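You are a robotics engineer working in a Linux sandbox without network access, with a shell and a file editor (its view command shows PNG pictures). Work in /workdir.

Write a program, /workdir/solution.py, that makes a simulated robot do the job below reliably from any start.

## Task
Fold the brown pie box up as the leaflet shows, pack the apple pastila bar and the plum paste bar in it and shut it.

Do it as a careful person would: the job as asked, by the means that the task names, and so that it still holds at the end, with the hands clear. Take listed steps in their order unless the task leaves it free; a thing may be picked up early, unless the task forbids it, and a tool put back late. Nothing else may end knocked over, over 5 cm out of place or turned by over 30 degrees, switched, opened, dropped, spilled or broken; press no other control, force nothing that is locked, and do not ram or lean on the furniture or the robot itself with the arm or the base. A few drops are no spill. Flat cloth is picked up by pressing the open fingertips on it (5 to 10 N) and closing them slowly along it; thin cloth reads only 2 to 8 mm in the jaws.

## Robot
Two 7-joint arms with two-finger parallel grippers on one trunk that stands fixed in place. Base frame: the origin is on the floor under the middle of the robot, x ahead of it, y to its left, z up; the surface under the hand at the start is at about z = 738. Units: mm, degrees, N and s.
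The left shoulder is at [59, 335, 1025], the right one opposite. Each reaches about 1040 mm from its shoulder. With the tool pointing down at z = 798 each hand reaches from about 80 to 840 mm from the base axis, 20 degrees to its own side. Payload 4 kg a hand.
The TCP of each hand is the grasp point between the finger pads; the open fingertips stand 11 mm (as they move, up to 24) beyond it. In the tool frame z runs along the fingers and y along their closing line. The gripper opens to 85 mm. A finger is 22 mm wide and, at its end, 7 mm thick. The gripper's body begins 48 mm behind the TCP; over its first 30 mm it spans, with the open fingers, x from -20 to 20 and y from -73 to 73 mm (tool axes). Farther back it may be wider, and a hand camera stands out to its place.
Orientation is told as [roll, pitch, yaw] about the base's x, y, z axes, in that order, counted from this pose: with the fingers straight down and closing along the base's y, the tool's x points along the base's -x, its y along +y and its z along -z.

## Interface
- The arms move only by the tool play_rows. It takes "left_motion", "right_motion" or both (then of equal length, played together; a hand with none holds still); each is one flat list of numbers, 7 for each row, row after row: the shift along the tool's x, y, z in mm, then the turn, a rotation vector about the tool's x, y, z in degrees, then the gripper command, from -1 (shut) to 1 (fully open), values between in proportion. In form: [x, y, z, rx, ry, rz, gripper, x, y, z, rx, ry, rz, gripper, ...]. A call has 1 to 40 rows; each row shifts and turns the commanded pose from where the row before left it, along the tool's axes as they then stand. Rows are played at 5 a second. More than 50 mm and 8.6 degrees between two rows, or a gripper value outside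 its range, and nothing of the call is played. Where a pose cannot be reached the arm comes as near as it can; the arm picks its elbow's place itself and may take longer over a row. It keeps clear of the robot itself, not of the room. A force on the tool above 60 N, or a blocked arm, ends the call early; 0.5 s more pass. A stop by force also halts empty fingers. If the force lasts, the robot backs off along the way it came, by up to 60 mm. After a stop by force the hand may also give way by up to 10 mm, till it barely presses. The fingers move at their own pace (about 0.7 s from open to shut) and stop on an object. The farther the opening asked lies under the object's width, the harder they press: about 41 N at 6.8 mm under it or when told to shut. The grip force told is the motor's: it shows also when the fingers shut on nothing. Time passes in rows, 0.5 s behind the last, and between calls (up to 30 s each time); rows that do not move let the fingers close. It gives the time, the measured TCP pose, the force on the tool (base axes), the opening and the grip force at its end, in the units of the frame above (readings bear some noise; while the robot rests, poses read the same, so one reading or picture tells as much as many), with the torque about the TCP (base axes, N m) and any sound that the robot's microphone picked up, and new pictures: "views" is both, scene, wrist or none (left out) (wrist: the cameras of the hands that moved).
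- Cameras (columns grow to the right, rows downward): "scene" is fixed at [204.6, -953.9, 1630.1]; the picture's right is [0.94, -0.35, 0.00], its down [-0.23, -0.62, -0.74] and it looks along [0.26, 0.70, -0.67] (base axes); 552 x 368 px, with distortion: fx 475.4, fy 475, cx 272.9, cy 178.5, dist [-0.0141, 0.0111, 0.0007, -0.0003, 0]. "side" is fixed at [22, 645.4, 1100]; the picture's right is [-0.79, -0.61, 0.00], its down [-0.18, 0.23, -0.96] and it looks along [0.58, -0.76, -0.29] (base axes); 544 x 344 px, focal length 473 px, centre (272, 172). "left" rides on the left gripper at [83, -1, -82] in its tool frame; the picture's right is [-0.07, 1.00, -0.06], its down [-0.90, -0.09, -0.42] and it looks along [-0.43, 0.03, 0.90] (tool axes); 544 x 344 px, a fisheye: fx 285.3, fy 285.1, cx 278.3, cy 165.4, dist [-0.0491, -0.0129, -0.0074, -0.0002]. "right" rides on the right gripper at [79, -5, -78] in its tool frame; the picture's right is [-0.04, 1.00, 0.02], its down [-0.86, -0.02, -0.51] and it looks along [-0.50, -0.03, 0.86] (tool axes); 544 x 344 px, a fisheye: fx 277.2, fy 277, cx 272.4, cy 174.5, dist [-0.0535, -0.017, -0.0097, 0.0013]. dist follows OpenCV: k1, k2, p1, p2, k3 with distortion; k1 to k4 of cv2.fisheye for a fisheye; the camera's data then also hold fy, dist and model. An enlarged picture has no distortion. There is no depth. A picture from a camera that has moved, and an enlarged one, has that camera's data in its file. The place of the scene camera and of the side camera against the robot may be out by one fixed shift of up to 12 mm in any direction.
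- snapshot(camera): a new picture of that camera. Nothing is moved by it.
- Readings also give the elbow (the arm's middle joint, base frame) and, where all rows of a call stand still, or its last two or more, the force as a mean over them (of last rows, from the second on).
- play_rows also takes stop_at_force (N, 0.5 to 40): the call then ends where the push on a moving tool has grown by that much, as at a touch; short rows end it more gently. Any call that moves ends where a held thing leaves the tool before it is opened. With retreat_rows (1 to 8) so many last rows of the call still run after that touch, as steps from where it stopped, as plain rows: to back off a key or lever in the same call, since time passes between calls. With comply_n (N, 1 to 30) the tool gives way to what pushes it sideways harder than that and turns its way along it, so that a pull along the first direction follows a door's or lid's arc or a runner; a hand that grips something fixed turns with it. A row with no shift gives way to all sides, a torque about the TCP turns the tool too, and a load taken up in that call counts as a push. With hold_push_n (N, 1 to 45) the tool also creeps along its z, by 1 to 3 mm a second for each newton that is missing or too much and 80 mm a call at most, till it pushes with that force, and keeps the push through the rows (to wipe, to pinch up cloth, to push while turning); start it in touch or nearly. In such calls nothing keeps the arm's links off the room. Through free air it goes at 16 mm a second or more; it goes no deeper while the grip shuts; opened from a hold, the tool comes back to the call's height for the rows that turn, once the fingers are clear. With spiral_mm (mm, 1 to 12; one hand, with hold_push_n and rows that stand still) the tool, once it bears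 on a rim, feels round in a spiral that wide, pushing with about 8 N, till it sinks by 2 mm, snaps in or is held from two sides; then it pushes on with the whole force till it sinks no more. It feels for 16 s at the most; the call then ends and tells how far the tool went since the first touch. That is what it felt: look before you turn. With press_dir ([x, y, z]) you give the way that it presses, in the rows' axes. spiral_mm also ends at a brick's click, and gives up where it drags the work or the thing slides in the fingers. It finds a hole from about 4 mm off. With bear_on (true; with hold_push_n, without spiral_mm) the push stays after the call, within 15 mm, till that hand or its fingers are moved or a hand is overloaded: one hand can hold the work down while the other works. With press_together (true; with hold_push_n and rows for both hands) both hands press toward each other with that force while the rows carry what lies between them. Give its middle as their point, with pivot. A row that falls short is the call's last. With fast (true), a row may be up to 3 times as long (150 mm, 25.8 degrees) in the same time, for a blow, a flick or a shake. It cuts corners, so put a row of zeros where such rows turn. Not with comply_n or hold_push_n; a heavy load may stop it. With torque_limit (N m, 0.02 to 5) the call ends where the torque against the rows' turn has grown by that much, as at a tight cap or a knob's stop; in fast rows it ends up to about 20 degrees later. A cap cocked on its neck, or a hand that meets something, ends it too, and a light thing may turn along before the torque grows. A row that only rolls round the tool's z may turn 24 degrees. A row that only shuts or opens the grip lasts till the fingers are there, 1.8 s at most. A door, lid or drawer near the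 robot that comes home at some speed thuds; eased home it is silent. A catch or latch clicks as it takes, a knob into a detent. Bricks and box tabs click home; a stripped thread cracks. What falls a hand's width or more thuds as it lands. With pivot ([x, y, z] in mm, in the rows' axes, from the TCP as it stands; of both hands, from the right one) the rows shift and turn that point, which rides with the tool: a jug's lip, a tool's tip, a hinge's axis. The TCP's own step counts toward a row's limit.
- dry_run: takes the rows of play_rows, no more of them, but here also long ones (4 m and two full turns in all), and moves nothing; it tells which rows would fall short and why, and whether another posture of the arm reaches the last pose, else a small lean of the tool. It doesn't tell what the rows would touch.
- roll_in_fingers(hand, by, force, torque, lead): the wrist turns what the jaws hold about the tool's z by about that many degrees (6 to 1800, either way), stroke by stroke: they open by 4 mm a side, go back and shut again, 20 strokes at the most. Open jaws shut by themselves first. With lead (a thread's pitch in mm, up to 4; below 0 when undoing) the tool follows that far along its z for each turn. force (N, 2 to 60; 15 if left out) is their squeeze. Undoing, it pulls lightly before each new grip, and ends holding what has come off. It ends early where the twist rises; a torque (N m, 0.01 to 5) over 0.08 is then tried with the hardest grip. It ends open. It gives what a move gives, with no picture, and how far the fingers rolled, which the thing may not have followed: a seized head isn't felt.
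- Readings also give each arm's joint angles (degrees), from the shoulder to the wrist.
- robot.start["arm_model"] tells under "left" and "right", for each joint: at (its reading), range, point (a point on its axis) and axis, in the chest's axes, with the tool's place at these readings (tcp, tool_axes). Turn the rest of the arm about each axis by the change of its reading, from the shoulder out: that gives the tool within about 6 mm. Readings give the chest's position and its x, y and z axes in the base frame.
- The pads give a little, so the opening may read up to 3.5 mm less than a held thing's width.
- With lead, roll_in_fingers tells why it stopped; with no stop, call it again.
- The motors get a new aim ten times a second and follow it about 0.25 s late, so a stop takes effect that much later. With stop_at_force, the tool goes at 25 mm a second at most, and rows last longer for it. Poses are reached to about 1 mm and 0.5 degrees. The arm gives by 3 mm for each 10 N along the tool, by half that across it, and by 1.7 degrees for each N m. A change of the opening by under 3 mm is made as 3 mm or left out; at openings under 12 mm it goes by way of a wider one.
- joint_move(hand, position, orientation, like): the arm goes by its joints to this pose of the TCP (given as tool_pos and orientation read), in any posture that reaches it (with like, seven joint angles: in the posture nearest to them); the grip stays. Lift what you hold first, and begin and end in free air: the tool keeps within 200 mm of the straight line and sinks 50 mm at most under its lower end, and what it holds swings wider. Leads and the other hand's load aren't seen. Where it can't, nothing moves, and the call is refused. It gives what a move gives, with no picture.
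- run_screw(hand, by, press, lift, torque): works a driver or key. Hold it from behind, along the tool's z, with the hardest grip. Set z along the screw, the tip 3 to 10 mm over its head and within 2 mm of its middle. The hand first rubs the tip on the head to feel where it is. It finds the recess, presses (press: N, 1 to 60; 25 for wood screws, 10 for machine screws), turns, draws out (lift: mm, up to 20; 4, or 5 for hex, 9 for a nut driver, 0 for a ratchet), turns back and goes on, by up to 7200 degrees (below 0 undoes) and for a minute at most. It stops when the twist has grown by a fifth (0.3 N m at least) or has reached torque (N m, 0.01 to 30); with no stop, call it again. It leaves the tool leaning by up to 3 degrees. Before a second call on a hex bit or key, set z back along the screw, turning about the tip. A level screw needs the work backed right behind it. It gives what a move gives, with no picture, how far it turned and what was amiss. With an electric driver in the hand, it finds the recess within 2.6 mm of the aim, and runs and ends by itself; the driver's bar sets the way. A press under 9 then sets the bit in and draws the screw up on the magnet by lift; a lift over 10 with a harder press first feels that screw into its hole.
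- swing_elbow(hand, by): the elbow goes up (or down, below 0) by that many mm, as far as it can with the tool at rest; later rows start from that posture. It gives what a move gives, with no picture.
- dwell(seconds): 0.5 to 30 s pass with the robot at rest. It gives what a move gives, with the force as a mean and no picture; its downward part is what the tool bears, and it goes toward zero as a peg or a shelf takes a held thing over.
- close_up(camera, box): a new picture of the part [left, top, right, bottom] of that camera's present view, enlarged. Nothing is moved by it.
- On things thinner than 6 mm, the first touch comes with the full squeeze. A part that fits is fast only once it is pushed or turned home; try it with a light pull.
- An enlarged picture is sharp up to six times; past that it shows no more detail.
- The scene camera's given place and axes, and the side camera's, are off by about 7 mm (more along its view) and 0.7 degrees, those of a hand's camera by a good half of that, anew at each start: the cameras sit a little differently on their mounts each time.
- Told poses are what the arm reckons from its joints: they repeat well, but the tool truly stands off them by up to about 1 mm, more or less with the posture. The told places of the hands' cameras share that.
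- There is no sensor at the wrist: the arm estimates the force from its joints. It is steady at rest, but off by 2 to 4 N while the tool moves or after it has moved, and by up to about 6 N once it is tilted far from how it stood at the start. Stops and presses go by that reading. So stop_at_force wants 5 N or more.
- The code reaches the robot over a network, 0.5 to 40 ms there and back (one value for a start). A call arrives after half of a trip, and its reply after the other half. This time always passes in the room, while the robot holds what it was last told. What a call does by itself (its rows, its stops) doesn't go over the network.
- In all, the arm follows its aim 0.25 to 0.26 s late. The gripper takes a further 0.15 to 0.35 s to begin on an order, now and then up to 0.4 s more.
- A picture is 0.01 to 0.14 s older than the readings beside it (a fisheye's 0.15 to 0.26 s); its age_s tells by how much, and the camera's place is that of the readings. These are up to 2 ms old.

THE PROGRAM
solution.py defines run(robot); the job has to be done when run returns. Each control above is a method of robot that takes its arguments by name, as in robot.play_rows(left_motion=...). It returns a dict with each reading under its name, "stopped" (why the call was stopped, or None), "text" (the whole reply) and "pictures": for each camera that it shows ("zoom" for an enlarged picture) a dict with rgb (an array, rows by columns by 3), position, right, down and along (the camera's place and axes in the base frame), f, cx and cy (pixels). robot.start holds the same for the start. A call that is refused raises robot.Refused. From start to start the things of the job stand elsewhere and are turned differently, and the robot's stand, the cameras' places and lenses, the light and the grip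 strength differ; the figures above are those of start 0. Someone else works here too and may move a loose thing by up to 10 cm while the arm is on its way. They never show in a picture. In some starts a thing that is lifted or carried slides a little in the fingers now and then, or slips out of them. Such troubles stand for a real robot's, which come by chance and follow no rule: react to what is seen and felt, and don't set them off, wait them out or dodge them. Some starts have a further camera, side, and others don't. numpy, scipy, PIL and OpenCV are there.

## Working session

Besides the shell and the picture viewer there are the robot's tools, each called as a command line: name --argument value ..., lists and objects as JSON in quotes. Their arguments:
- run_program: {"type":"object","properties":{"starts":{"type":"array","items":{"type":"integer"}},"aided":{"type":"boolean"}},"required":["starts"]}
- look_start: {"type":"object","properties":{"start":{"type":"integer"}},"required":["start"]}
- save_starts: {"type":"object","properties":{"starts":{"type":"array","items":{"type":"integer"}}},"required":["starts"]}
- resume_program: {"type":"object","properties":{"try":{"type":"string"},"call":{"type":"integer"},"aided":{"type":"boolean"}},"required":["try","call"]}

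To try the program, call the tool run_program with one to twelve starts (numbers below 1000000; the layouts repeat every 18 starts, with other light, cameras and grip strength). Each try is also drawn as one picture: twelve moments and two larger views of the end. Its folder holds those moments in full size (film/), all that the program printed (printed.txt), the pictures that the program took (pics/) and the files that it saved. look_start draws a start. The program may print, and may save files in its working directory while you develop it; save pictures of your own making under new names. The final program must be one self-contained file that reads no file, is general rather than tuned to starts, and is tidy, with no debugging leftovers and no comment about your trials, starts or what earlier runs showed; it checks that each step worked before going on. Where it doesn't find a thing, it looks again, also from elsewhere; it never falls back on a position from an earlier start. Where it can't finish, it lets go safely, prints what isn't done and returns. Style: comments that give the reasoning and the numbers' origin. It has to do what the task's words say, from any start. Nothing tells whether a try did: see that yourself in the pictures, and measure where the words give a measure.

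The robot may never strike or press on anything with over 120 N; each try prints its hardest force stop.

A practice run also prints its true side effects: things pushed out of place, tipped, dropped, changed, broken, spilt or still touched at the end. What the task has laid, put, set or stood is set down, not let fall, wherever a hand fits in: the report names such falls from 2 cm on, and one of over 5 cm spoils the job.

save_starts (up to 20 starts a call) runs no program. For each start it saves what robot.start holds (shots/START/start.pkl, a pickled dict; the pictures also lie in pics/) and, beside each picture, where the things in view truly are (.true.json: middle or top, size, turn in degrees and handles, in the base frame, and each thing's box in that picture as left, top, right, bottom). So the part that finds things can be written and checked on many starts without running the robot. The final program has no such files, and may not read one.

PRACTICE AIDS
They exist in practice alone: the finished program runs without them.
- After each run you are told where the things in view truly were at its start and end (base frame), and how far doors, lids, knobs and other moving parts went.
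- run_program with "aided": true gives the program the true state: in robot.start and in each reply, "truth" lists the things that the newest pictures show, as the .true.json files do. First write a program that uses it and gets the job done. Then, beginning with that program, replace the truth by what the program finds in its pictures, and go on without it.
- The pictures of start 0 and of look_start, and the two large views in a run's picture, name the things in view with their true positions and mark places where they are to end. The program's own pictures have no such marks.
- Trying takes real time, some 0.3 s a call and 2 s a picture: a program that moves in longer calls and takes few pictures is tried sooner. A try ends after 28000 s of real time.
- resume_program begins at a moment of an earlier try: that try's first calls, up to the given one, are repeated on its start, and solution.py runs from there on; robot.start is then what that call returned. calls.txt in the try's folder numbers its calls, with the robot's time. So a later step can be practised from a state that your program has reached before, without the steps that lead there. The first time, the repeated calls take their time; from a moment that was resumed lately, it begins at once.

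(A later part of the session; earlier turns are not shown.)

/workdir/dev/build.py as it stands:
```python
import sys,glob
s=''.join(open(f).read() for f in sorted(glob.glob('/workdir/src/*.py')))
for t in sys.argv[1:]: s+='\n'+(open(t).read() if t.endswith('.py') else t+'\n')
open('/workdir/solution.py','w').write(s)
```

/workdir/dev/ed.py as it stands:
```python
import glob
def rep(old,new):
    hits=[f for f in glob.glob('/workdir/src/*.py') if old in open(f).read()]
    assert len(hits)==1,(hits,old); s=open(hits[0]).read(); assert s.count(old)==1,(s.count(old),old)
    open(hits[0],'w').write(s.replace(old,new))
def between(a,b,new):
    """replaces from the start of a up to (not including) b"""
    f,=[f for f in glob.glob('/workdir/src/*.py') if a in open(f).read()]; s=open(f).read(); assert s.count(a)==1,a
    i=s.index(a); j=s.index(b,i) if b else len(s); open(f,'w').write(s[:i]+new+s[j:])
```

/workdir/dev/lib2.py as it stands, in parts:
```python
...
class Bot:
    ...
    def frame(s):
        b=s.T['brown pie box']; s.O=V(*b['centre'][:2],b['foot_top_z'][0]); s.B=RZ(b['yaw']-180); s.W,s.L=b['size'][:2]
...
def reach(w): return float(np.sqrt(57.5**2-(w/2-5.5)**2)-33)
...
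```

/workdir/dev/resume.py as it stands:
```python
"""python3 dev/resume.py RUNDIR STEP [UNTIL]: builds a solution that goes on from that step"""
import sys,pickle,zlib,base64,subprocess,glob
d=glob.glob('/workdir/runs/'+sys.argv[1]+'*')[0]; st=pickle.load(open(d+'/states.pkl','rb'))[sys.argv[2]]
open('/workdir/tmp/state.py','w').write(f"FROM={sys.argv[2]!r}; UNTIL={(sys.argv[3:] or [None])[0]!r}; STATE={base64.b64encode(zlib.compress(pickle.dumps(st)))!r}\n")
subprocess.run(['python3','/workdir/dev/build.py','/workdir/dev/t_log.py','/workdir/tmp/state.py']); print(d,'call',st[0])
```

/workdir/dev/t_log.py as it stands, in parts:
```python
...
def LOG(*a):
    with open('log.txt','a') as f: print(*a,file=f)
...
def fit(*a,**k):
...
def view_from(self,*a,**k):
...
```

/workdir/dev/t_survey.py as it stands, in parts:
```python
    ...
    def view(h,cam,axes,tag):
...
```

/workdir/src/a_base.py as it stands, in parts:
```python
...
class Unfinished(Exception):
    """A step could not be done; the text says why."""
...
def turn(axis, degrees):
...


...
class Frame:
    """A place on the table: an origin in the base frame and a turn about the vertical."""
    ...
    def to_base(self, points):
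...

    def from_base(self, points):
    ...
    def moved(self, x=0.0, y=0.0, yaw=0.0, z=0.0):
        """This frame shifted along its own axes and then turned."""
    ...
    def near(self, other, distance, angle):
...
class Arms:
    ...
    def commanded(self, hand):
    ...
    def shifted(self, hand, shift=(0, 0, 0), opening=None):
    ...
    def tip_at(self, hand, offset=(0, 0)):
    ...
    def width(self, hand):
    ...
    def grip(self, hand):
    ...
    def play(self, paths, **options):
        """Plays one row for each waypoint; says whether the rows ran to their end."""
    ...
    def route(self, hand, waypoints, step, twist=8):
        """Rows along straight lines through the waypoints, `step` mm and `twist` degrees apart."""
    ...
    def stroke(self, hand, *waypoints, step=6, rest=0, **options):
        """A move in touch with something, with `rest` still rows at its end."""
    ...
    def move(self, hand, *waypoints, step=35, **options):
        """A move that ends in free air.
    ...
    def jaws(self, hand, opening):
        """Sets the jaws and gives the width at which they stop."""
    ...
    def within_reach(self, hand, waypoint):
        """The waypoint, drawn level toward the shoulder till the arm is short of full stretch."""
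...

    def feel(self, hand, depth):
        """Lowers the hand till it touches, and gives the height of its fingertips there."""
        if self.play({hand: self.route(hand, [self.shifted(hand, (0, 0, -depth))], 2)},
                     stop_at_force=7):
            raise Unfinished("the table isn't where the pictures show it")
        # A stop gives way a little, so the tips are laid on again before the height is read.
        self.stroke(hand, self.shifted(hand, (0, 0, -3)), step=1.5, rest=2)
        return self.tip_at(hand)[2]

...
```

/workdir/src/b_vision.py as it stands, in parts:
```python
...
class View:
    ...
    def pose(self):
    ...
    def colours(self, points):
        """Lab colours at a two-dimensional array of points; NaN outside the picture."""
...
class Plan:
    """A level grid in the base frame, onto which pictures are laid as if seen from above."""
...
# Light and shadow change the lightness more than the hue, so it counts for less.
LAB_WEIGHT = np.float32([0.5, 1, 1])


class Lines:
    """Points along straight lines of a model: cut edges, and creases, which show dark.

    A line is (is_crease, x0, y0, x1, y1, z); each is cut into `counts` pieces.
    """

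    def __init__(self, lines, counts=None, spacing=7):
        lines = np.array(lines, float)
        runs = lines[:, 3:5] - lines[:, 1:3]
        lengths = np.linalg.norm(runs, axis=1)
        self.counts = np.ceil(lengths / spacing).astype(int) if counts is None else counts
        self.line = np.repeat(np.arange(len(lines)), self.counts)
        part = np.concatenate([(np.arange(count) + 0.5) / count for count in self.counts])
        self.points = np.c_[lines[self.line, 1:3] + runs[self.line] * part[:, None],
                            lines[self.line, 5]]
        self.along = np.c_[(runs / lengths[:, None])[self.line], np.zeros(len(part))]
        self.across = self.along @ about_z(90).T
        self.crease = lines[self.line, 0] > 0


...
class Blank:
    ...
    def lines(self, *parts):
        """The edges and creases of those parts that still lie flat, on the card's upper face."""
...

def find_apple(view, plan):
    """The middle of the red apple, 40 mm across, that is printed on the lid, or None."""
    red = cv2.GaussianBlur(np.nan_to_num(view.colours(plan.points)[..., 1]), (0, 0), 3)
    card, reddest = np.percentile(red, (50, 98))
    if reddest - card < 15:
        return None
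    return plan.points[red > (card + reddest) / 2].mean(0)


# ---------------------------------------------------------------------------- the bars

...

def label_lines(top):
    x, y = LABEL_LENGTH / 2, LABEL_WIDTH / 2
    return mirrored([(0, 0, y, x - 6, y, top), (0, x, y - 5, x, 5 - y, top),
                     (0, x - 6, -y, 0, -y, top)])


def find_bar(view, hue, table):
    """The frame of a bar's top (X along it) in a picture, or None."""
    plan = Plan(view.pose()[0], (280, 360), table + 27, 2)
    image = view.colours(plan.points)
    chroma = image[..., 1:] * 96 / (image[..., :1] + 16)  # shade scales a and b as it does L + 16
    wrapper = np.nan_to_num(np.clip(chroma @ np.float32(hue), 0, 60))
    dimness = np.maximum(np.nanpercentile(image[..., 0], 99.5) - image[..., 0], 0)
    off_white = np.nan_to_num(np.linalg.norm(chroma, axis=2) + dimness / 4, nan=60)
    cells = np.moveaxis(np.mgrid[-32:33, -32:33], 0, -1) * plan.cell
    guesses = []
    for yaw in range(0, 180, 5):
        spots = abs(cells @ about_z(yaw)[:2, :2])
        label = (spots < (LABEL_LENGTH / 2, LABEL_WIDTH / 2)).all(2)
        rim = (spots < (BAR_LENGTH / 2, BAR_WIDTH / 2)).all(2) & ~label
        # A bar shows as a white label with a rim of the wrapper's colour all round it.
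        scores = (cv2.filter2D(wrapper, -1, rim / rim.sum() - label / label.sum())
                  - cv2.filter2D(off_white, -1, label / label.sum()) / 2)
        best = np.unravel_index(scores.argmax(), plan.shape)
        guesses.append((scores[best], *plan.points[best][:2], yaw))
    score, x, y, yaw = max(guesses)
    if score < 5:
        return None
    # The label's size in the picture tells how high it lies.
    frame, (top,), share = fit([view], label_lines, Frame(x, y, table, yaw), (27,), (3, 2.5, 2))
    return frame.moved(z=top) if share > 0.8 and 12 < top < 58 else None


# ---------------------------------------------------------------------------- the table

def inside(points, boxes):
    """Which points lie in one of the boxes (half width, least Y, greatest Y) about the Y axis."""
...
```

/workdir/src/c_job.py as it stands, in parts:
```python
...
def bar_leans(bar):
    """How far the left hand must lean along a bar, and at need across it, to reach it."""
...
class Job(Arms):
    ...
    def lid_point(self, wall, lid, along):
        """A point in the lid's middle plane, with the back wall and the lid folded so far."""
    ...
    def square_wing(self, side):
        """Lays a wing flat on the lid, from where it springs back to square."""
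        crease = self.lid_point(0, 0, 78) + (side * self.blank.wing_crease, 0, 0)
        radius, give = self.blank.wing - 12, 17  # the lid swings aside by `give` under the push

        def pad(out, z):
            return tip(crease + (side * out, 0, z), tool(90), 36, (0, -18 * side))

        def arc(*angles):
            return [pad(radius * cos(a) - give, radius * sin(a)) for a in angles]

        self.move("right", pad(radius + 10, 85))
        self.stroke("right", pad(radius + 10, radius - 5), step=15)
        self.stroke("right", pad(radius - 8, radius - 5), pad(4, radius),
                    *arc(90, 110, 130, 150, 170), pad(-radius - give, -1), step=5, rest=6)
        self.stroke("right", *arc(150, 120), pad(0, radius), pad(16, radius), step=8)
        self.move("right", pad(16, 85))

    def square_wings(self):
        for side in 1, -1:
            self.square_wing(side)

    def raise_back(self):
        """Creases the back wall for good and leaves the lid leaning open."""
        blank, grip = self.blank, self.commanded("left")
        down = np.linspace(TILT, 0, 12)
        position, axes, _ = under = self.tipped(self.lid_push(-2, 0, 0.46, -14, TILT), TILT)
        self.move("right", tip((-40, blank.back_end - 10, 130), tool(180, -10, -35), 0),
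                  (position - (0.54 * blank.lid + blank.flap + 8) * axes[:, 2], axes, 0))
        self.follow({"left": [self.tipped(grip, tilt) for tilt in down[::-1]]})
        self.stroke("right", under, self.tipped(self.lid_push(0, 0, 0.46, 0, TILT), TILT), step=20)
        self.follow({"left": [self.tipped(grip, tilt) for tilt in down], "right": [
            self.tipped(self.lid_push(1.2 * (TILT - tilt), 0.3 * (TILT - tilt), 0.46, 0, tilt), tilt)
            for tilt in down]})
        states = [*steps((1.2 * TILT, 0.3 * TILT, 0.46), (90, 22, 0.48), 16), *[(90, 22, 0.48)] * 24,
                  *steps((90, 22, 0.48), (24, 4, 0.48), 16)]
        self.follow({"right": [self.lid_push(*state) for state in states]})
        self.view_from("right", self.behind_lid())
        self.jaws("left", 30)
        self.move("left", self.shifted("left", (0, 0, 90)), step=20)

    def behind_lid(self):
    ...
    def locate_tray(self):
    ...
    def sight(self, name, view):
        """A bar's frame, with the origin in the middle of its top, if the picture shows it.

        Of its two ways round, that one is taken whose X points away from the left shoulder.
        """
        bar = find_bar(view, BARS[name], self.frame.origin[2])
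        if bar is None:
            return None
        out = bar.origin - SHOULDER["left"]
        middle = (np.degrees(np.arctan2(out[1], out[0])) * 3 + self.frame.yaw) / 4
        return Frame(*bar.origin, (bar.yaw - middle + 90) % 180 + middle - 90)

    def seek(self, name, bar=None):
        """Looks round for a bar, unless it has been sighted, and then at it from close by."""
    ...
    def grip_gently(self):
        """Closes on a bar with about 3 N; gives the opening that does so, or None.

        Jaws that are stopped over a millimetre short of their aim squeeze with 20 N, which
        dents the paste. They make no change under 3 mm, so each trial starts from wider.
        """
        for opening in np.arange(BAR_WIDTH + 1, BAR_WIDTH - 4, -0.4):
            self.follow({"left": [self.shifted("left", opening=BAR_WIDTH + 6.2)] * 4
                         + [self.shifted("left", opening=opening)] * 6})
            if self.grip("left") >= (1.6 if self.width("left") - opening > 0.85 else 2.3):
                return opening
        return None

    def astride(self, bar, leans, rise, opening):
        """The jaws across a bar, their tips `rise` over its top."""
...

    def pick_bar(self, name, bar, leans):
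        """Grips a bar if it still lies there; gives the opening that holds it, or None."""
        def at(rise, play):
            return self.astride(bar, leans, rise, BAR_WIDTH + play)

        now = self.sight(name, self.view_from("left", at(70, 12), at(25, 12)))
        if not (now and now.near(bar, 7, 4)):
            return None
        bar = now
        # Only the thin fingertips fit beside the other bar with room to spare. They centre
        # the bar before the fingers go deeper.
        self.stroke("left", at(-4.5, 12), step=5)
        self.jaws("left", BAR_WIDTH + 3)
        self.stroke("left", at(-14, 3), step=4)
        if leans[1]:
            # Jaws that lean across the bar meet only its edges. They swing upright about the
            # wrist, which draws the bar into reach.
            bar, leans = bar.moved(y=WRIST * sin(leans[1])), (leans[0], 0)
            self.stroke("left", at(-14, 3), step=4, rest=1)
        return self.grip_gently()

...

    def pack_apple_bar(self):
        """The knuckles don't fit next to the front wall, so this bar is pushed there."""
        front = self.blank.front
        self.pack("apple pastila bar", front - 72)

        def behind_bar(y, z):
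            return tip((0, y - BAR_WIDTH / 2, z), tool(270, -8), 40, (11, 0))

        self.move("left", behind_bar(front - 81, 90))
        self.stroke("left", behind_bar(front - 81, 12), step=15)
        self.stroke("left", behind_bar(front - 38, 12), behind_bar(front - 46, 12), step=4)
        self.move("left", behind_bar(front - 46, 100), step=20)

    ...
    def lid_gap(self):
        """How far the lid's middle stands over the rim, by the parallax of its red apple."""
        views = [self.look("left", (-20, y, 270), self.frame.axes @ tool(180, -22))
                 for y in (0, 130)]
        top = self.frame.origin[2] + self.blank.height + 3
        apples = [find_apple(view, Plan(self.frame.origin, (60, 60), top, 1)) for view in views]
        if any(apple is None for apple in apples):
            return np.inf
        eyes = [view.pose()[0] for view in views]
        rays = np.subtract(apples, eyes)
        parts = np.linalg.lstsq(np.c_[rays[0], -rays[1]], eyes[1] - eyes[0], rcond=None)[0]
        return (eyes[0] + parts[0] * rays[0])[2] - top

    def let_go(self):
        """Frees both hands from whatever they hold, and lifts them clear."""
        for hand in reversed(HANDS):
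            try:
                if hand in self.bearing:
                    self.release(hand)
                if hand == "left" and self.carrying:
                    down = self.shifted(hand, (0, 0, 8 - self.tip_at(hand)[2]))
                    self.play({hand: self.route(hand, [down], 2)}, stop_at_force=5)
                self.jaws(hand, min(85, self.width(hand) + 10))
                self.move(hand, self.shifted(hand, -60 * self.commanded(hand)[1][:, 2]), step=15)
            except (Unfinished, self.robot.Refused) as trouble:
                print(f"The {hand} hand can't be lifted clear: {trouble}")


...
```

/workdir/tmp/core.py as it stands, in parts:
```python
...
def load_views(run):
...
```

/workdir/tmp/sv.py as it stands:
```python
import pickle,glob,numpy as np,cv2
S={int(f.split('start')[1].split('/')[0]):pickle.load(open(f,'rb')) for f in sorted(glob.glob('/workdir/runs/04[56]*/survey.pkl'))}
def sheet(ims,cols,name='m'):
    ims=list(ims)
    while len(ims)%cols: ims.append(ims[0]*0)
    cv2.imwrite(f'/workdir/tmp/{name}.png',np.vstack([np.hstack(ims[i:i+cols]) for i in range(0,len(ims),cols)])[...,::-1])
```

resume_program --try "059_start13" --call 204

```text
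start 13: the program ran to its end; ended at 666 s after 26 calls; force stops 0; side effects: plum bar broken; the hand isn't clear of plum bar; picture: runs/063_start13/film.png
truly, at the start (base frame, mm): brown pie box middle [580.0, -178.0, 732.0], turned 175.0 degrees; apple pastila bar middle [453.0, 117.0, 750.0], turned -24.0 degrees; brown pie box inside top [580.0, -180.0, 733.0], turned 175.0 degrees; plum paste bar middle [504.0, 201.0, 750.0], turned -17.0 degrees; sweets board middle [475.0, 161.0, 736.0], turned -116.0 degrees; brown pie box right back ear middle [466.0, -274.0, 732.0], turned to 0.0 degrees (shut 90.0, open 0.0); brown pie box right side middle [476.0, -168.0, 732.0], turned to -0.0 degrees (shut 90.0, open 0.0); brown pie box back wall middle [570.0, -285.0, 732.0], turned to -0.0 degrees (shut 90.0, open 0.0); brown pie box inner wall middle [595.0, -15.0, 732.0], turned to -0.0 degrees (shut 90.0, open 0.0); brown pie box right lid wing middle [467.0, -381.0, 732.0], turned to 0.0 degrees (shut 90.0, open 0.0); brown pie box wall top middle [593.0, -43.0, 732.0], turned to -0.0 degrees (shut 90.0, open 0.0); brown pie box lid middle [561.0, -386.0, 732.0], turned to 0.0 degrees (shut 90.0, open 0.0); brown pie box right front ear middle [486.0, -59.0, 732.0], turned to -0.0 degrees (shut 90.0, open 0.0); brown pie box front wall middle [590.0, -71.0, 732.0], turned to -0.0 degrees (shut 90.0, open 0.0); brown pie box left back ear middle [674.0, -294.0, 732.0], turned to 0.0 degrees (shut 90.0, open 0.0); brown pie box left side middle [685.0, -187.0, 732.0], turned to -0.0 degrees (shut 90.0, open 0.0)
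truly, at the end (base frame, mm): brown pie box middle [540.0, -124.0, 732.0], turned 166.0 degrees; apple pastila bar middle [549.0, -84.0, 744.0], turned -14.0 degrees; brown pie box inside top [539.0, -126.0, 733.0], turned 166.0 degrees; plum paste bar middle [504.0, 201.0, 750.0], turned -17.0 degrees; sweets board middle [475.0, 161.0, 736.0], turned -116.0 degrees; brown pie box lid flap middle [485.0, -341.0, 896.0], turned to 53.8 degrees (shut 90.0, open 0.0); brown pie box lid middle [497.0, -293.0, 820.0], turned to 6.1 degrees (shut 90.0, open 0.0); brown pie box left lid wing middle [571.0, -300.0, 835.0], turned to 94.2 degrees (shut 90.0, open 0.0); brown pie box right lid wing middle [428.0, -264.0, 835.0], turned to 94.7 degrees (shut 90.0, open 0.0); brown pie box right front ear middle [511.0, -35.0, 757.0], turned to 89.6 degrees (shut 90.0, open 0.0); brown pie box front wall middle [560.0, -44.0, 757.0], turned to 89.4 degrees (shut 90.0, open 0.0); brown pie box wall top middle [559.0, -47.0, 781.0], turned to 91.5 degrees (shut 90.0, open 0.0); orange t-shirt middle [572.0, -682.0, 762.0], its own corners (two of the hem, then the upper outer ends) [[574.0, -761.0, 732.0], [568.0, -689.0, 732.0], [672.0, -636.0, 731.0], [493.0, -734.0, 731.0]], the middle of its top edge [597.0, -599.0, 735.0], 21% lying open; brown pie box inner wall middle [558.0, -51.0, 757.0], turned to 87.7 degrees (shut 90.0, open 0.0); brown pie box back wall middle [515.0, -223.0, 748.0], turned to 40.2 degrees (shut 90.0, open 0.0); brown pie box left front ear middle [607.0, -60.0, 757.0], turned to 89.6 degrees (shut 90.0, open 0.0)
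truly, parts that move: brown pie box right back ear turns from 90 (shut) to 0 (open) degrees: 0 at the start, -78.9 to 150.1 on the way, 87.1 at the end; brown pie box right side turns from 90 (shut) to 0 (open) degrees: -0 at the start, -0 to 161.4 on the way, 89.6 at the end; brown pie box back wall turns from 90 (shut) to 0 (open) degrees: -0 at the start, -1.9 to 90.5 on the way, 40.2 at the end; brown pie box inner wall turns from 90 (shut) to 0 (open) degrees: -0 at the start, -0 to 109.5 on the way, 87.7 at the end; brown pie box right lid wing turns from 90 (shut) to 0 (open) degrees: 0 at the start, -0.7 to 172 on the way, 94.7 at the end; brown pie box wall top turns from 90 (shut) to 0 (open) degrees: -0 at the start, -0.2 to 96.2 on the way, 91.5 at the end; brown pie box lid turns from 90 (shut) to 0 (open) degrees: 0 at the start, -1.8 to 18.9 on the way, 6.1 at the end; brown pie box right front ear turns from 90 (shut) to 0 (open) degrees: -0 at the start, -78.9 to 149.7 on the way, 89.6 at the end
43.4:43.6/1.6,0.9 43.2:43.9/0.2,0.6 43.0:43.6/2.2,2.7 42.8:43.6/3.7,3.1 42.6:43.6/4.5,4.1 42.4:43.6/4.4,4.5 42.2:43.6/4.2,4.5 42.0:43.2/4.0,4.2 41.8:41.6/0.1,0.1 41.6:41.6/0.1,0.0 41.4:41.6/0.1,0.0 41.2:41.6/0.1,0.1 41.0:41.6/0.0,0.0
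```

```bash
cd /workdir; cat > solution.py <<'EOF'
import numpy as np
def run(robot):
    def go(rows,o):
        r=robot.play_rows(left_motion=[float(v) for row in rows for v in (*row,0,0,0,o/42.5-1)],views='wrist')
        t={t['name']:t for t in r['truth']}.get('plum paste bar')
        print(r['left_grip_force'],t and (round(t['centre'][2]-r['left_tool_pos'][2],1),t['tilt']),r['stopped'] or '',end=' | ')
    Z=(0,0,0)
    for o in 42.6,42.6,43.0,43.2:
        robot.play_rows(left_motion=[0,0,0,0,0,0,50/42.5-1]*4); go([Z]*6,o)
        go([(3,0,-15)]*2+[(0,20,0)]*3+[(0,-20,0)]*3+[Z],o); go([(-0.6,0,3)]*10,o); print(o)
EOF
```

```text
(no output)
```

resume_program --try "061_start14" --call 204 --aided true

```text
start 14: the program ran to its end; ended at 672 s after 16 calls; force stops 0; side effects: plum bar is still touched; picture: runs/064_start14/film.png
truly, at the start (base frame, mm): brown pie box middle [465.0, -145.0, 733.0], turned -177.0 degrees; apple pastila bar middle [591.0, 164.0, 751.0], turned 170.0 degrees; brown pie box inside top [465.0, -147.0, 734.0], turned -177.0 degrees; plum paste bar middle [569.0, 105.0, 751.0], turned 171.0 degrees; brown pie box left back ear middle [577.0, -238.0, 733.0], turned to 0.0 degrees (shut 90.0, open 0.0); brown pie box back wall middle [471.0, -247.0, 733.0], turned to -0.0 degrees (shut 90.0, open 0.0); sweets board middle [576.0, 145.0, 737.0], turned 81.0 degrees; brown pie box left lid wing middle [572.0, -341.0, 733.0], turned to 0.0 degrees (shut 90.0, open 0.0); brown pie box left side middle [572.0, -139.0, 733.0], turned to -0.0 degrees (shut 90.0, open 0.0); brown pie box lid middle [476.0, -343.0, 733.0], turned to 0.0 degrees (shut 90.0, open 0.0); brown pie box right back ear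 middle [364.0, -250.0, 733.0], turned to 0.0 degrees (shut 90.0, open 0.0); brown pie box right lid wing middle [381.0, -351.0, 733.0], turned to 0.0 degrees (shut 90.0, open 0.0); brown pie box inner wall middle [456.0, 19.0, 733.0], turned to 0.0 degrees (shut 90.0, open 0.0); brown pie box right side middle [358.0, -151.0, 733.0], turned to -0.0 degrees (shut 90.0, open 0.0); brown pie box lid flap middle [481.0, -434.0, 733.0], turned to 0.0 degrees (shut 90.0, open 0.0); brown pie box left front ear middle [566.0, -40.0, 733.0], turned to -0.0 degrees (shut 90.0, open 0.0)
truly, at the end (base frame, mm): brown pie box middle [540.0, -125.0, 733.0], turned 166.0 degrees; apple pastila bar middle [548.0, -94.0, 745.0], turned 166.0 degrees; brown pie box inside top [540.0, -127.0, 734.0], turned 166.0 degrees; plum paste bar middle [567.0, 105.0, 751.0], turned 171.0 degrees; sweets board middle [576.0, 145.0, 737.0], turned 81.0 degrees; brown pie box lid flap middle [492.0, -322.0, 894.0], turned to 53.7 degrees (shut 90.0, open 0.0); brown pie box front wall middle [558.0, -54.0, 761.0], turned to 89.5 degrees (shut 90.0, open 0.0); brown pie box wall top middle [557.0, -57.0, 789.0], turned to 87.4 degrees (shut 90.0, open 0.0); brown pie box inner wall middle [556.0, -61.0, 761.0], turned to 91.9 degrees (shut 90.0, open 0.0); brown pie box lid middle [502.0, -282.0, 820.0], turned to 6.3 degrees (shut 90.0, open 0.0); brown pie box left lid wing middle [575.0, -286.0, 837.0], turned to 94.2 degrees (shut 90.0, open 0.0); brown pie box right lid wing middle [435.0, -251.0, 837.0], turned to 94.4 degrees (shut 90.0, open 0.0); orange t-shirt middle [526.0, -639.0, 763.0], its own corners (two of the hem, then the upper outer ends) [[527.0, -719.0, 733.0], [522.0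, -646.0, 732.0], [627.0, -595.0, 732.0], [447.0, -690.0, 732.0]], the middle of its top edge [553.0, -557.0, 736.0], 21% lying open; brown pie box right side middle [464.0, -106.0, 761.0], turned to 89.3 degrees (shut 90.0, open 0.0); brown pie box left side middle [617.0, -144.0, 761.0], turned to 89.2 degrees (shut 90.0, open 0.0); brown pie box back wall middle [518.0, -217.0, 751.0], turned to 41.4 degrees (shut 90.0, open 0.0)
truly, parts that move: brown pie box left back ear turns from 90 (shut) to 0 (open) degrees: 0 at the start, 0 to 0 on the way, 0 at the end; brown pie box back wall turns from 90 (shut) to 0 (open) degrees: -0 at the start, -0 to 41.4 on the way, 41.4 at the end; brown pie box left lid wing turns from 90 (shut) to 0 (open) degrees: 0 at the start, 0 to 94.2 on the way, 94.2 at the end; brown pie box left side turns from 90 (shut) to 0 (open) degrees: -0 at the start, -0 to 89.2 on the way, 89.2 at the end; brown pie box lid turns from 90 (shut) to 0 (open) degrees: 0 at the start, 0 to 6.3 on the way, 6.3 at the end; brown pie box right back ear turns from 90 (shut) to 0 (open) degrees: 0 at the start, 0 to 0 on the way, 0 at the end; brown pie box right lid wing turns from 90 (shut) to 0 (open) degrees: 0 at the start, 0 to 94.4 on the way, 94.4 at the end; brown pie box inner wall turns from 90 (shut) to 0 (open) degrees: 0 at the start, 0 to 91.9 on the way, 91.9 at the end
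2.9 (-16.4, 0)  | 2.0 (-17.2, 0)  | 2.6 (-16.6, 0)  | 42.6
2.0 (-16.6, 0)  | 1.8 (-16.8, 0)  | 2.1 (-16.6, 0)  | 42.6
0.8 (-16.6, 0)  | 0.0 (-47.4, 0)  | 0.6 (-16.6, 0)  | 43.0
2.0 (-16.6, 0)  | 1.8 (-16.7, 0)  | 1.4 (-16.5, 0)  | 43.2
```

```bash
cd /workdir; awk '/== pack_apple/,/== pack_plum/' runs/061_start14/log.txt | grep grip_gently | tail -1 | cut -c1-60; awk '/== pack_apple/,/== pack_plum/' runs/059_start13/log.txt | grep grip_gently | tail -1 | cut -c1-60; cat > solution.py <<'EOF'
def run(robot):
    out=[]
    for o in 43.4,43.2,43.0,42.8,42.6,42.2,41.0,38,0:
        r=robot.play_rows(left_motion=[0,0,0,0,0,0,50/42.5-1]*4+[0,0,0,0,0,0,o/42.5-1]*6)
        q=robot.dwell(seconds=3)
        out.append(f"{o}:{q['left_gripper_width']}/{r['left_grip_force']},{q['left_grip_force']}")
    print(*out)
EOF
```

```text
180 grip_gently+7 | l p[-20 296 15] e[1 1 0] F[1 -1 -1] g44.
181 grip_gently+7 | l p[-143 215 16] e[0 0 0] F[-2 0 -1] g43
```

resume_program --try "059_start13" --call 181

```text
start 13: the program ran to its end; ended at 616 s after 18 calls; force stops 0; side effects: pastila is still touched; picture: runs/065_start13/film.png
truly, at the start (base frame, mm): brown pie box middle [580.0, -178.0, 732.0], turned 175.0 degrees; apple pastila bar middle [453.0, 117.0, 750.0], turned -24.0 degrees; brown pie box inside top [580.0, -180.0, 733.0], turned 175.0 degrees; plum paste bar middle [504.0, 201.0, 750.0], turned -17.0 degrees; sweets board middle [475.0, 161.0, 736.0], turned -116.0 degrees; brown pie box right back ear middle [466.0, -274.0, 732.0], turned to 0.0 degrees (shut 90.0, open 0.0); brown pie box right side middle [476.0, -168.0, 732.0], turned to -0.0 degrees (shut 90.0, open 0.0); brown pie box back wall middle [570.0, -285.0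, 732.0], turned to -0.0 degrees (shut 90.0, open 0.0); brown pie box inner wall middle [595.0, -15.0, 732.0], turned to -0.0 degrees (shut 90.0, open 0.0); brown pie box right lid wing middle [467.0, -381.0, 732.0], turned to 0.0 degrees (shut 90.0, open 0.0); brown pie box wall top middle [593.0, -43.0, 732.0], turned to -0.0 degrees (shut 90.0, open 0.0); brown pie box lid middle [561.0, -386.0, 732.0], turned to 0.0 degrees (shut 90.0, open 0.0); brown pie box right front ear middle [486.0, -59.0, 732.0], turned to -0.0 degrees (shut 90.0, open 0.0); brown pie box front wall middle [590.0, -71.0, 732.0], turned to -0.0 degrees (shut 90.0, open 0.0); brown pie box left back ear middle [674.0, -294.0, 732.0], turned to 0.0 degrees (shut 90.0, open 0.0); brown pie box left side middle [685.0, -187.0, 732.0], turned to -0.0 degrees (shut 90.0, open 0.0)
truly, at the end (base frame, mm): brown pie box middle [539.0, -128.0, 732.0], turned 166.0 degrees; apple pastila bar middle [453.0, 117.0, 750.0], turned -24.0 degrees; brown pie box inside top [538.0, -130.0, 733.0], turned 166.0 degrees; plum paste bar middle [504.0, 201.0, 750.0], turned -16.0 degrees; sweets board middle [475.0, 161.0, 736.0], turned -116.0 degrees; brown pie box lid flap middle [484.0, -343.0, 897.0], turned to 53.8 degrees (shut 90.0, open 0.0); brown pie box right front ear middle [510.0, -39.0, 757.0], turned to 89.6 degrees (shut 90.0, open 0.0); brown pie box lid middle [496.0, -296.0, 821.0], turned to 6.2 degrees (shut 90.0, open 0.0); brown pie box front wall middle [559.0, -48.0, 757.0], turned to 89.4 degrees (shut 90.0, open 0.0); brown pie box wall top middle [558.0, -51.0, 781.0], turned to 91.5 degrees (shut 90.0, open 0.0); brown pie box left lid wing middle [571.0, -303.0, 836.0],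 turned to 94.2 degrees (shut 90.0, open 0.0); brown pie box inner wall middle [557.0, -55.0, 757.0], turned to 87.7 degrees (shut 90.0, open 0.0); brown pie box right lid wing middle [428.0, -266.0, 836.0], turned to 94.7 degrees (shut 90.0, open 0.0); brown pie box right side middle [461.0, -108.0, 757.0], turned to 89.6 degrees (shut 90.0, open 0.0); brown pie box left front ear middle [606.0, -63.0, 757.0], turned to 89.6 degrees (shut 90.0, open 0.0); orange t-shirt middle [572.0, -682.0, 762.0], its own corners (two of the hem, then the upper outer ends) [[574.0, -761.0, 732.0], [568.0, -689.0, 732.0], [672.0, -636.0, 731.0], [493.0, -734.0, 731.0]], the middle of its top edge [597.0, -599.0, 735.0], 21% lying open
truly, parts that move: brown pie box right back ear turns from 90 (shut) to 0 (open) degrees: 0 at the start, -78.9 to 150.1 on the way, 87.2 at the end; brown pie box right side turns from 90 (shut) to 0 (open) degrees: -0 at the start, -0 to 161.4 on the way, 89.6 at the end; brown pie box back wall turns from 90 (shut) to 0 (open) degrees: -0 at the start, -1.9 to 90.5 on the way, 40.7 at the end; brown pie box inner wall turns from 90 (shut) to 0 (open) degrees: -0 at the start, -0 to 109.5 on the way, 87.7 at the end; brown pie box right lid wing turns from 90 (shut) to 0 (open) degrees: 0 at the start, -0.7 to 172 on the way, 94.7 at the end; brown pie box wall top turns from 90 (shut) to 0 (open) degrees: -0 at the start, -0.2 to 96.2 on the way, 91.5 at the end; brown pie box lid turns from 90 (shut) to 0 (open) degrees: 0 at the start, -1.8 to 18.9 on the way, 6.2 at the end; brown pie box right front ear turns from 90 (shut) to 0 (open) degrees: -0 at the start, -78.9 to 149.7 on the way, 89.6 at the end
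43.4:43.9/0.8,0.1 43.2:43.9/3.4,3.8 43.0:43.9/3.7,4.2 42.8:43.9/4.4,3.8 42.6:43.9/16.9,16.5 42.2:43.9/16.7,16.8 41.0:43.9/16.8,16.5 38:43.9/26.1,25.7 0:43.9/43.5,43.4
```

```bash
cd /workdir; PYTHONPATH=dev python3 - <<'EOF'
from ed import *
rep('''            if self.grip("left") >= (1.6 if self.width("left") - opening > 0.85 else 2.3):''',
    '''            if self.grip("left") >= (1.5 if self.width("left") - opening > 1.25 else 3.2):''')
rep('''    A line is (is_crease, x0, y0, x1, y1, z); each is cut into `counts` pieces.
''','''    A line is (is_crease, x0, y0, x1, y1, z), with a second z if it slopes; each is cut into
    `counts` pieces.
''')
between('''        runs = lines[:, 3:5] - lines[:, 1:3]''','''        self.crease =''','''        starts = lines[:, [1, 2, 5]]
        runs = lines[:, [3, 4, -1]] - starts
        lengths = np.linalg.norm(runs, axis=1)
        self.counts = np.ceil(lengths / spacing).astype(int) if counts is None else counts
        line = np.repeat(np.arange(len(lines)), self.counts)
        part = np.concatenate([(np.arange(count) + 0.5) / count for count in self.counts])
        self.points = starts[line] + runs[line] * part[:, None]
        self.along = (runs / lengths[:, None])[line]
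        self.across = np.cross((0, 0, 1), self.along)
''')
rep('self.crease = lines[self.line, 0] > 0','self.crease = lines[line, 0] > 0')
between('def label_lines(top):','''    plan = Plan(view.pose()[0], (280, 360)''','''class Bar(Frame):
    """The middle of a bar's top, with X along the bar; `up` is the normal of that face."""

    def __init__(self, origin, yaw, up):
        super().__init__(*origin, yaw)
        self.up = up


def label_lines(top, roll=0, pitch=0):
    x, y = LABEL_LENGTH / 2, LABEL_WIDTH / 2
    edges = vec([(6 - x, y, 0), (x - 6, y, 0)], [(x, y - 5, 0), (x, 5 - y, 0)])
    edges = np.r_[edges, -edges] @ turn((roll, pitch, 0), 1).T + (0, 0, top)
    return [(0, x0, y0, x1, y1, z0, z1) for (x0, y0, z0), (x1, y1, z1) in edges]


def find_bar(view, hue, table):
    """The Bar with a wrapper of this hue that a picture shows, or None."""
''')
between('''    # The label's size in the picture tells how high it lies.''','''# ---------------------------------------------------------------------------- the table''','''    # The label's size in the picture tells how high it lies, and its shape how it is tilted.
    guess = Frame(x, y, table, yaw)
    fits = [fit([view], label_lines, guess, sizes, (3, 2.5, 2, 2))
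            for sizes in ((27,), (27, 0, 0), (27, -25, 0), (27, 25, 0))]
    frame, (top, *tilt), share = max(fits[1:], key=lambda result: result[2])
    if np.hypot(*tilt) < 9 or fits[0][2] >= share:  # without the tilt the height comes out truer
        (frame, (top,), share), tilt = fits[0], (0, 0)
    if share < 0.8 or not 12 < top < 58:
        return None
    return Bar(frame.to_base((0, 0, top)), frame.yaw, frame.axes @ turn((*tilt, 0), 1)[:, 2])


''')
rep('return Frame(*bar.origin, (bar.yaw - middle + 90) % 180 + middle - 90)','return Bar(bar.origin, (bar.yaw - middle + 90) % 180 + middle - 90, bar.up)')
EOF
cd tmp; cat > t8.py <<'EOF'
from core import *
from multiprocessing import Pool
def job(run):
    cv2.setNumThreads(1); o=[]
    for d in load_views(run):
        if not d['step'].startswith('pack'): continue
        name='apple pastila bar' if 'apple' in d['step'] else 'plum paste bar'; t=d['T'].get(name)
        if not t: continue
        c=vec(*t['centre'])
        if c[2]-d['frame'].origin[2]>40: continue
        b=find_bar(d['view'],BARS[name],d['frame'].origin[2])
        if b: e=b.origin-10.5*b.up-c; a=np.degrees(np.arccos(b.up[2]))
        o.append(f"{np.hypot(*e[:2]):.0f},{e[2]:.0f}"+(f"^{a:.0f}" if a else '') if b else '-')
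    return run[4:]+' '+' '.join(o)
if __name__=='__main__':
    print(*Pool(2).map(job,[f.split('/')[-2] for p in sys.argv[1:] for f in sorted(glob.glob(f'/workdir/runs/{p}*/views.pkl'))]),sep='\n')
EOF
time python3 t8.py 061 059 058_start2
```

```text
start14 2,-1^16 2,-2 2,-2 2,-2 2,-3^0 3,-1^0 3,0 2,-1^nan 2,-1 9,-6^0 4,-0^9 2,-1^25 1,0^25 2,1^25 - 2,-1^25 3,-2^15 2,-2^25 1,-1^25
start10 - 2,-2 1,-0 1,0 1,-2^nan 2,1 1,1 1,1 0,1 2,-0
start11 2,2 1,-2 0,0 0,0^0 1,-1^0 7,6 3,6 1,2 1,1 1,0^nan
start12 1,0^nan 1,-0 1,-0^0 1,0^nan 0,1 5,5 2,5 0,2^0 1,1^nan 1,3
start13 - 1,-2^nan 1,-2^nan 1,-1 1,-1 2,0^0 1,2 0,0 1,-0^0 0,0
start14 2,-1^17 2,-2^0 2,-2^0 2,-2^nan 1,-3^nan 3,-2^0 2,-1^nan 2,-1^0 2,-1 2,-2
start15 3,2^12 0,0^nan 0,-1 0,1 1,1 7,5^0 1,5 1,3^0 0,1 1,3^nan
start16 - 1,-2 1,-1 1,-1^0 1,-3 3,1^nan 1,1 1,-1 1,-1^0 0,-1^0
start17 3,-1 1,-2 1,-1 1,-0 0,-0^nan 1,0 2,0 1,0 1,0 1,0
start19 3,-2 2,-1 3,-1 3,-2^0 2,-4 7,2 3,3^nan 2,-0 2,-2 2,-2
start8 3,1^20 1,-1^0 1,0 1,1 1,-1 0,0^0 0,0^0 0,1^nan 0,1 1,-1
start20 1,-2^nan 1,-3 1,-1 1,-1 1,-1^nan 3,2^nan 1,1^0 1,-0 1,0^nan 0,-0^0
start22 10,-7 2,-3 1,-1 2,-0 1,-1 4,-0^0 1,0 2,-1^0 2,-0 1,0^0
start25 0,2 1,1 1,2 1,1 1,1 4,6 2,5^0 1,2 1,1 1,2/workdir/tmp/t8.py:12: RuntimeWarning: invalid value encountered in arccos
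  if b: e=b.origin-10.5*b.up-c; a=np.degrees(np.arccos(b.up[2]))
/workdir/tmp/t8.py:12: RuntimeWarning: invalid value encountered in arccos
  if b: e=b.origin-10.5*b.up-c; a=np.degrees(np.arccos(b.up[2]))

real	0m41.642s
user	1m14.817s
sys	0m1.208s
```

```bash
cd /workdir; PYTHONPATH=dev python3 - <<'EOF'
from ed import *
rep('''    if np.hypot(*tilt) < 9 or fits[0][2] >= share:  # without the tilt the height comes out truer
''','''    # A level label is preferred where it fits, since its height comes out truer.
    if fits[0][2] >= (min(share, 0.88) if np.hypot(*tilt) < 12 else share):
''')
between('    def pick_bar(self, name, bar, leans):','    def pack_apple_bar','''    def level_bar(self, bar):
        """Draws a fallen bar that leans on something downhill, till it lies flat."""
        def at(way, rise):
            place = bar.moved(y=way * np.sign(bar.up @ bar.axes[:, 1]))
            return self.astride(place, bar_leans(bar), rise, BAR_WIDTH + 20)

        self.move("left", at(-4, 60), at(-4, 15))
        if self.lower("left", at(-4, -11)):
            self.stroke("left", at(38, -11), at(30, -11), step=4)
        self.move("left", self.shifted("left", (0, 0, 60)), step=15)

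    def pick_bar(self, name, bar, leans):
        """Grips a bar if it still lies there; gives the opening that holds it, or None."""
        def at(rise, play):
            return self.astride(bar, leans, rise, BAR_WIDTH + play)

        now = self.sight(name, self.view_from("left", at(70, 12), at(25, 12)))
        if not (now and now.near(bar, 8, 4)):
            return None
        bar = now
        # Only the thin fingertips fit beside the other bar with room to spare. They centre
        # the bar before the fingers go deeper.
        if not self.lower("left", at(-4.5, 12)):
            return None
        self.jaws("left", BAR_WIDTH + 3)
        self.lower("left", at(-14, 3))
        if leans[1]:
            # Jaws that lean across the bar meet only its edges. They swing upright about the
            # wrist, which draws the bar into reach.
            bar, leans = bar.moved(y=WRIST * sin(leans[1])), (leans[0], 0)
            self.stroke("left", at(-14, 3), step=4, rest=1)
        return self.grip_gently()

    def lay_bar(self, lean, opening, y):
        """Carries the gripped bar low over the front wall; says whether it was set down."""
        def at(y, z):
            """The bar across the tray's middle line, with its underside at the height z."""
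            return self.astride(self.frame.moved(y=y, z=z + BAR_HEIGHT), (lean, 0), -14, opening)

        def raised(z):
            return vec(*start[:2], at(0, z)[0][2]), axes, opening

        def held():
            return self.grip("left") > 1

        start, axes, _ = self.commanded("left")
        before_wall, low, high = self.blank.front + 50, 40, self.blank.height + 14
        if start[1] > before_wall + 20:
            way = [raised(low), at(before_wall, low), at(before_wall - 15, high), at(y, high)]
        elif inside(start, [(self.blank.side, -self.blank.front, self.blank.front)]):
            way = [raised(28), at(y, 28)]
        else:
            way = [raised(high), at(y, high)]
        view = self.view_from("left", *way, step=20)
        if not held():
            return False
        if fit([view], self.blank.rim, self.frame, spans=(4, 2.5))[2] < 0.45:
            self.locate_tray()  # someone has moved it
            self.move("left", at(y, high), step=20)
        # The bar may have slid down in the jaws, and then meets the floor early.
        self.stroke("left", at(y, 19), step=12)
        self.lower("left", at(y, 3.5), 5)
        return held()

    def lies_well(self, bar, y):
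        """Whether a bar lies flat across the tray, from Y = y on, and clear of the wings' way."""
        spot = self.frame.from_base(bar.origin)
        return (abs(spot[0]) < max(4, self.blank.wing_crease - 7 - BAR_LENGTH / 2)
                and y - 7 < spot[1] < self.blank.front and abs(spot[2] - 3 - BAR_HEIGHT) < 8
                and abs(sin(bar.yaw - self.frame.yaw)) < sin(7) and bar.up[2] > cos(12))

    def pack(self, name, y):
        """Lays a bar across the tray at Y = y. One that slips out is sought and taken anew."""
        self.locate_tray()
        bar = None
        for _ in range(8):
            bar = self.seek(name, bar)
            if abs(bar.up @ bar.axes[:, 1]) > sin(12):
                self.level_bar(bar)
                continue
            leans = bar_leans(bar)
            opening = self.pick_bar(name, bar, leans)
            self.carrying = opening is not None
            slipped = self.carrying and not self.lay_bar(leans[0], opening, y)
            self.carrying = False
            self.jaws("left", BAR_WIDTH + 4)
            self.move("left", self.within_reach("left", self.shifted("left", (0, 0, 70))), step=15)
            bar = self.sight(name, self.locate_tray())
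            if bar and not slipped and self.lies_well(bar, y):
                return
        raise Unfinished(f"the {name} can't be laid in the box")

''')
rep('''    def feel(self, hand, depth):
        """Lowers the hand till it touches, and gives the height of its fingertips there."""
        if self.play({hand: self.route(hand, [self.shifted(hand, (0, 0, -depth))], 2)},
                     stop_at_force=7):
''','''    def lower(self, hand, waypoint, force=7):
        """A slow move that ends at a touch; says whether it met nothing."""
        return self.play({hand: self.route(hand, [waypoint], 2)}, stop_at_force=force)

    def feel(self, hand, depth):
        """Lowers the hand till it touches, and gives the height of its fingertips there."""
        if self.lower(hand, self.shifted(hand, (0, 0, -depth))):
''')
rep('''                    down = self.shifted(hand, (0, 0, 8 - self.tip_at(hand)[2]))
                    self.play({hand: self.route(hand, [down], 2)}, stop_at_force=5)
''','''                    self.lower(hand, self.shifted(hand, (0, 0, 8 - self.tip_at(hand)[2])), 5)
''')
between('def find_apple(view, plan):','# ---------------------------------------------------------------------------- the bars','''def find_apple(view, points):
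    """The middle of the lid's printed apple, 40 mm across, on a grid of points; or None."""
    red = cv2.GaussianBlur(np.nan_to_num(chroma(view.colours(points))[..., 0]), (0, 0), 3)
    card, reddest = np.percentile(red, (50, 98))
    if reddest - card < 15:
        return None
    return points[red > (card + reddest) / 2].mean(0)


''')
rep('''LAB_WEIGHT = np.float32([0.5, 1, 1])
''','''LAB_WEIGHT = np.float32([0.5, 1, 1])


def chroma(lab):
    """Lab's a and b as they would be in good light: shade scales them as it does L + 16."""
    return lab[..., 1:] * 96 / (lab[..., :1] + 16)
''')
rep('''    chroma = image[..., 1:] * 96 / (image[..., :1] + 16)  # shade scales a and b as it does L + 16
    wrapper = np.nan_to_num(np.clip(chroma @''','''    wrapper = np.nan_to_num(np.clip(chroma(image) @''')
rep('np.linalg.norm(chroma, axis=2)','np.linalg.norm(chroma(image), axis=2)')
rep('''        apples = [find_apple(view, Plan(self.frame.origin, (60, 60), top, 1)) for view in views]''',
'''        lid = Plan(self.frame.origin, (60, 60), top, 1)
        apples = [find_apple(view, lid.points) for view in views]''')
rep('''        self.view_from("right", self.behind_lid())
''','''        # The wall springs back to about 40 degrees, which shows the print on the lid's outside.
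        lid = [self.lid_point(40, 7, blank.lid / 2 + along) for along in range(-60, 60)]
        face = self.frame.to_base(np.array(lid)[:, None] + [(x, 0, 0) for x in range(-60, 60)])
        if find_apple(self.view_from("right", self.behind_lid()), face) is None:
            raise Unfinished("the back wall doesn't stay up")
''')
rep('''        self.stroke("right", *arc(150, 120), pad(0, radius), pad(16, radius), step=8)
        self.move("right", pad(16, 85))
''','''        folded = self.tip_at("right")[2] > 4.5  # the finger stands on two layers of card
        self.stroke("right", *arc(150, 120), pad(0, radius), pad(16, radius), step=8)
        self.move("right", pad(16, 85))
        return folded
''')
rep('''            self.square_wing(side)
''','''            if not (self.square_wing(side) or self.square_wing(side)):
                raise Unfinished("a wing can't be folded over")
''')
EOF
grep -h 'square_wing+13' runs/05[89]_*/log.txt | grep -oE 'p\[[^]]*\]' | awk '{print $3}' | sort | uniq -c
cat >> dev/t_log.py <<'EOF'
DROPS={}
_lay=Job.lay_bar
def lay_bar(self,lean,opening,y):
    d=DROPS.get(self.robot.step)
    if not d: return _lay(self,lean,opening,y)
    dy,z=d.pop(0); z=z or self.blank.height+14; s,ax,_=self.commanded('left')
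    w=self.astride(self.frame.moved(y=self.blank.front+dy,z=z+BAR_HEIGHT),(lean,0),-14,opening)
    self.move('left',(vec(*s[:2],w[0][2]),ax,opening),w,step=20); self.jaws('left',48); LOG('DROP',dy,z); return False
Job.lay_bar=lay_bar
EOF
python3 dev/resume.py 059_start14 raise_back pack_plum_bar; echo "DROPS={'pack_apple_bar':[(35,0),(-45,0)],'pack_plum_bar':[(105,40),(-68,0)]}" >> solution.py
```

```text
      1 4]
      2 5]
     13 6]
     14 7]
      2 8]
/workdir/runs/059_start14 call 158
```

resume_program --try "059_start14" --call 158 --aided true

```text
start 14: the program ran to its end; ended at 857 s after 132 calls; force stops 0; side effects: plum paste bar was let fall 3 cm into its place; picture: runs/066_start14/film.png
truly, at the start (base frame, mm): brown pie box middle [465.0, -145.0, 733.0], turned -177.0 degrees; apple pastila bar middle [591.0, 164.0, 751.0], turned 170.0 degrees; brown pie box inside top [465.0, -147.0, 734.0], turned -177.0 degrees; plum paste bar middle [569.0, 105.0, 751.0], turned 171.0 degrees; brown pie box left back ear middle [577.0, -238.0, 733.0], turned to 0.0 degrees (shut 90.0, open 0.0); brown pie box back wall middle [471.0, -247.0, 733.0], turned to -0.0 degrees (shut 90.0, open 0.0); sweets board middle [576.0, 145.0, 737.0], turned 81.0 degrees; brown pie box left lid wing middle [572.0, -341.0, 733.0], turned to 0.0 degrees (shut 90.0, open 0.0); brown pie box left side middle [572.0, -139.0, 733.0], turned to -0.0 degrees (shut 90.0, open 0.0); brown pie box lid middle [476.0, -343.0, 733.0], turned to 0.0 degrees (shut 90.0, open 0.0); brown pie box right back ear middle [364.0, -250.0, 733.0], turned to 0.0 degrees (shut 90.0, open 0.0); brown pie box right lid wing middle [381.0, -351.0, 733.0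], turned to 0.0 degrees (shut 90.0, open 0.0); brown pie box inner wall middle [456.0, 19.0, 733.0], turned to 0.0 degrees (shut 90.0, open 0.0); brown pie box right side middle [358.0, -151.0, 733.0], turned to -0.0 degrees (shut 90.0, open 0.0); brown pie box lid flap middle [481.0, -434.0, 733.0], turned to 0.0 degrees (shut 90.0, open 0.0); brown pie box left front ear middle [566.0, -40.0, 733.0], turned to -0.0 degrees (shut 90.0, open 0.0)
truly, at the end (base frame, mm): brown pie box middle [538.0, -144.0, 733.0], turned 167.0 degrees; apple pastila bar middle [548.0, -114.0, 745.0], turned 166.0 degrees; brown pie box inside top [537.0, -145.0, 734.0], turned 167.0 degrees; plum paste bar middle [533.0, -162.0, 756.0], turned 167.0 degrees; brown pie box lid flap middle [489.0, -350.0, 885.0], turned to 53.7 degrees (shut 90.0, open 0.0); brown pie box lid middle [499.0, -306.0, 814.0], turned to 5.7 degrees (shut 90.0, open 0.0); brown pie box right lid wing middle [432.0, -277.0, 832.0], turned to 94.4 degrees (shut 90.0, open 0.0); brown pie box left lid wing middle [573.0, -310.0, 832.0], turned to 94.1 degrees (shut 90.0, open 0.0); orange t-shirt middle [526.0, -639.0, 763.0], its own corners (two of the hem, then the upper outer ends) [[527.0, -719.0, 733.0], [522.0, -646.0, 732.0], [627.0, -595.0, 732.0], [447.0, -690.0, 732.0]], the middle of its top edge [553.0, -557.0, 736.0], 21% lying open; brown pie box back wall middle [516.0, -236.0, 750.0], turned to 38.1 degrees (shut 90.0, open 0.0); brown pie box right back ear middle [473.0, -201.0, 761.0], turned to 87.1 degrees (shut 90.0, open 0.0); brown pie box left back ear middle [570.0, -225.0, 761.0], turned to 86.5 degrees (shut 90.0, open 0.0); sweets board middle [576.0, 144.0, 737.0], turned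 80.0 degrees; brown pie box right side middle [461.0, -125.0, 761.0], turned to 89.2 degrees (shut 90.0, open 0.0); brown pie box left side middle [615.0, -162.0, 761.0], turned to 89.2 degrees (shut 90.0, open 0.0); brown pie box wall top middle [554.0, -76.0, 789.0], turned to 87.1 degrees (shut 90.0, open 0.0)
truly, parts that move: brown pie box left back ear turns from 90 (shut) to 0 (open) degrees: 0 at the start, 0 to 90 on the way, 86.5 at the end; brown pie box back wall turns from 90 (shut) to 0 (open) degrees: -0 at the start, -0 to 90.4 on the way, 38.1 at the end; brown pie box left lid wing turns from 90 (shut) to 0 (open) degrees: 0 at the start, 0 to 94.2 on the way, 94.1 at the end; brown pie box left side turns from 90 (shut) to 0 (open) degrees: -0 at the start, -0 to 89.3 on the way, 89.2 at the end; brown pie box lid turns from 90 (shut) to 0 (open) degrees: 0 at the start, -0.8 to 19.4 on the way, 5.7 at the end; brown pie box right back ear turns from 90 (shut) to 0 (open) degrees: 0 at the start, 0 to 90 on the way, 87.1 at the end; brown pie box right lid wing turns from 90 (shut) to 0 (open) degrees: 0 at the start, 0 to 94.5 on the way, 94.4 at the end; brown pie box inner wall turns from 90 (shut) to 0 (open) degrees: 0 at the start, 0 to 92.2 on the way, 92.2 at the end
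ns89 fs89 ffe90 nbe87 fbe87 fw90 wt87 iw92 bw41 lid7 nw94 fwg94 flap54; FAILED pack_plum_bar call 290: the plum paste bar can't be found
```

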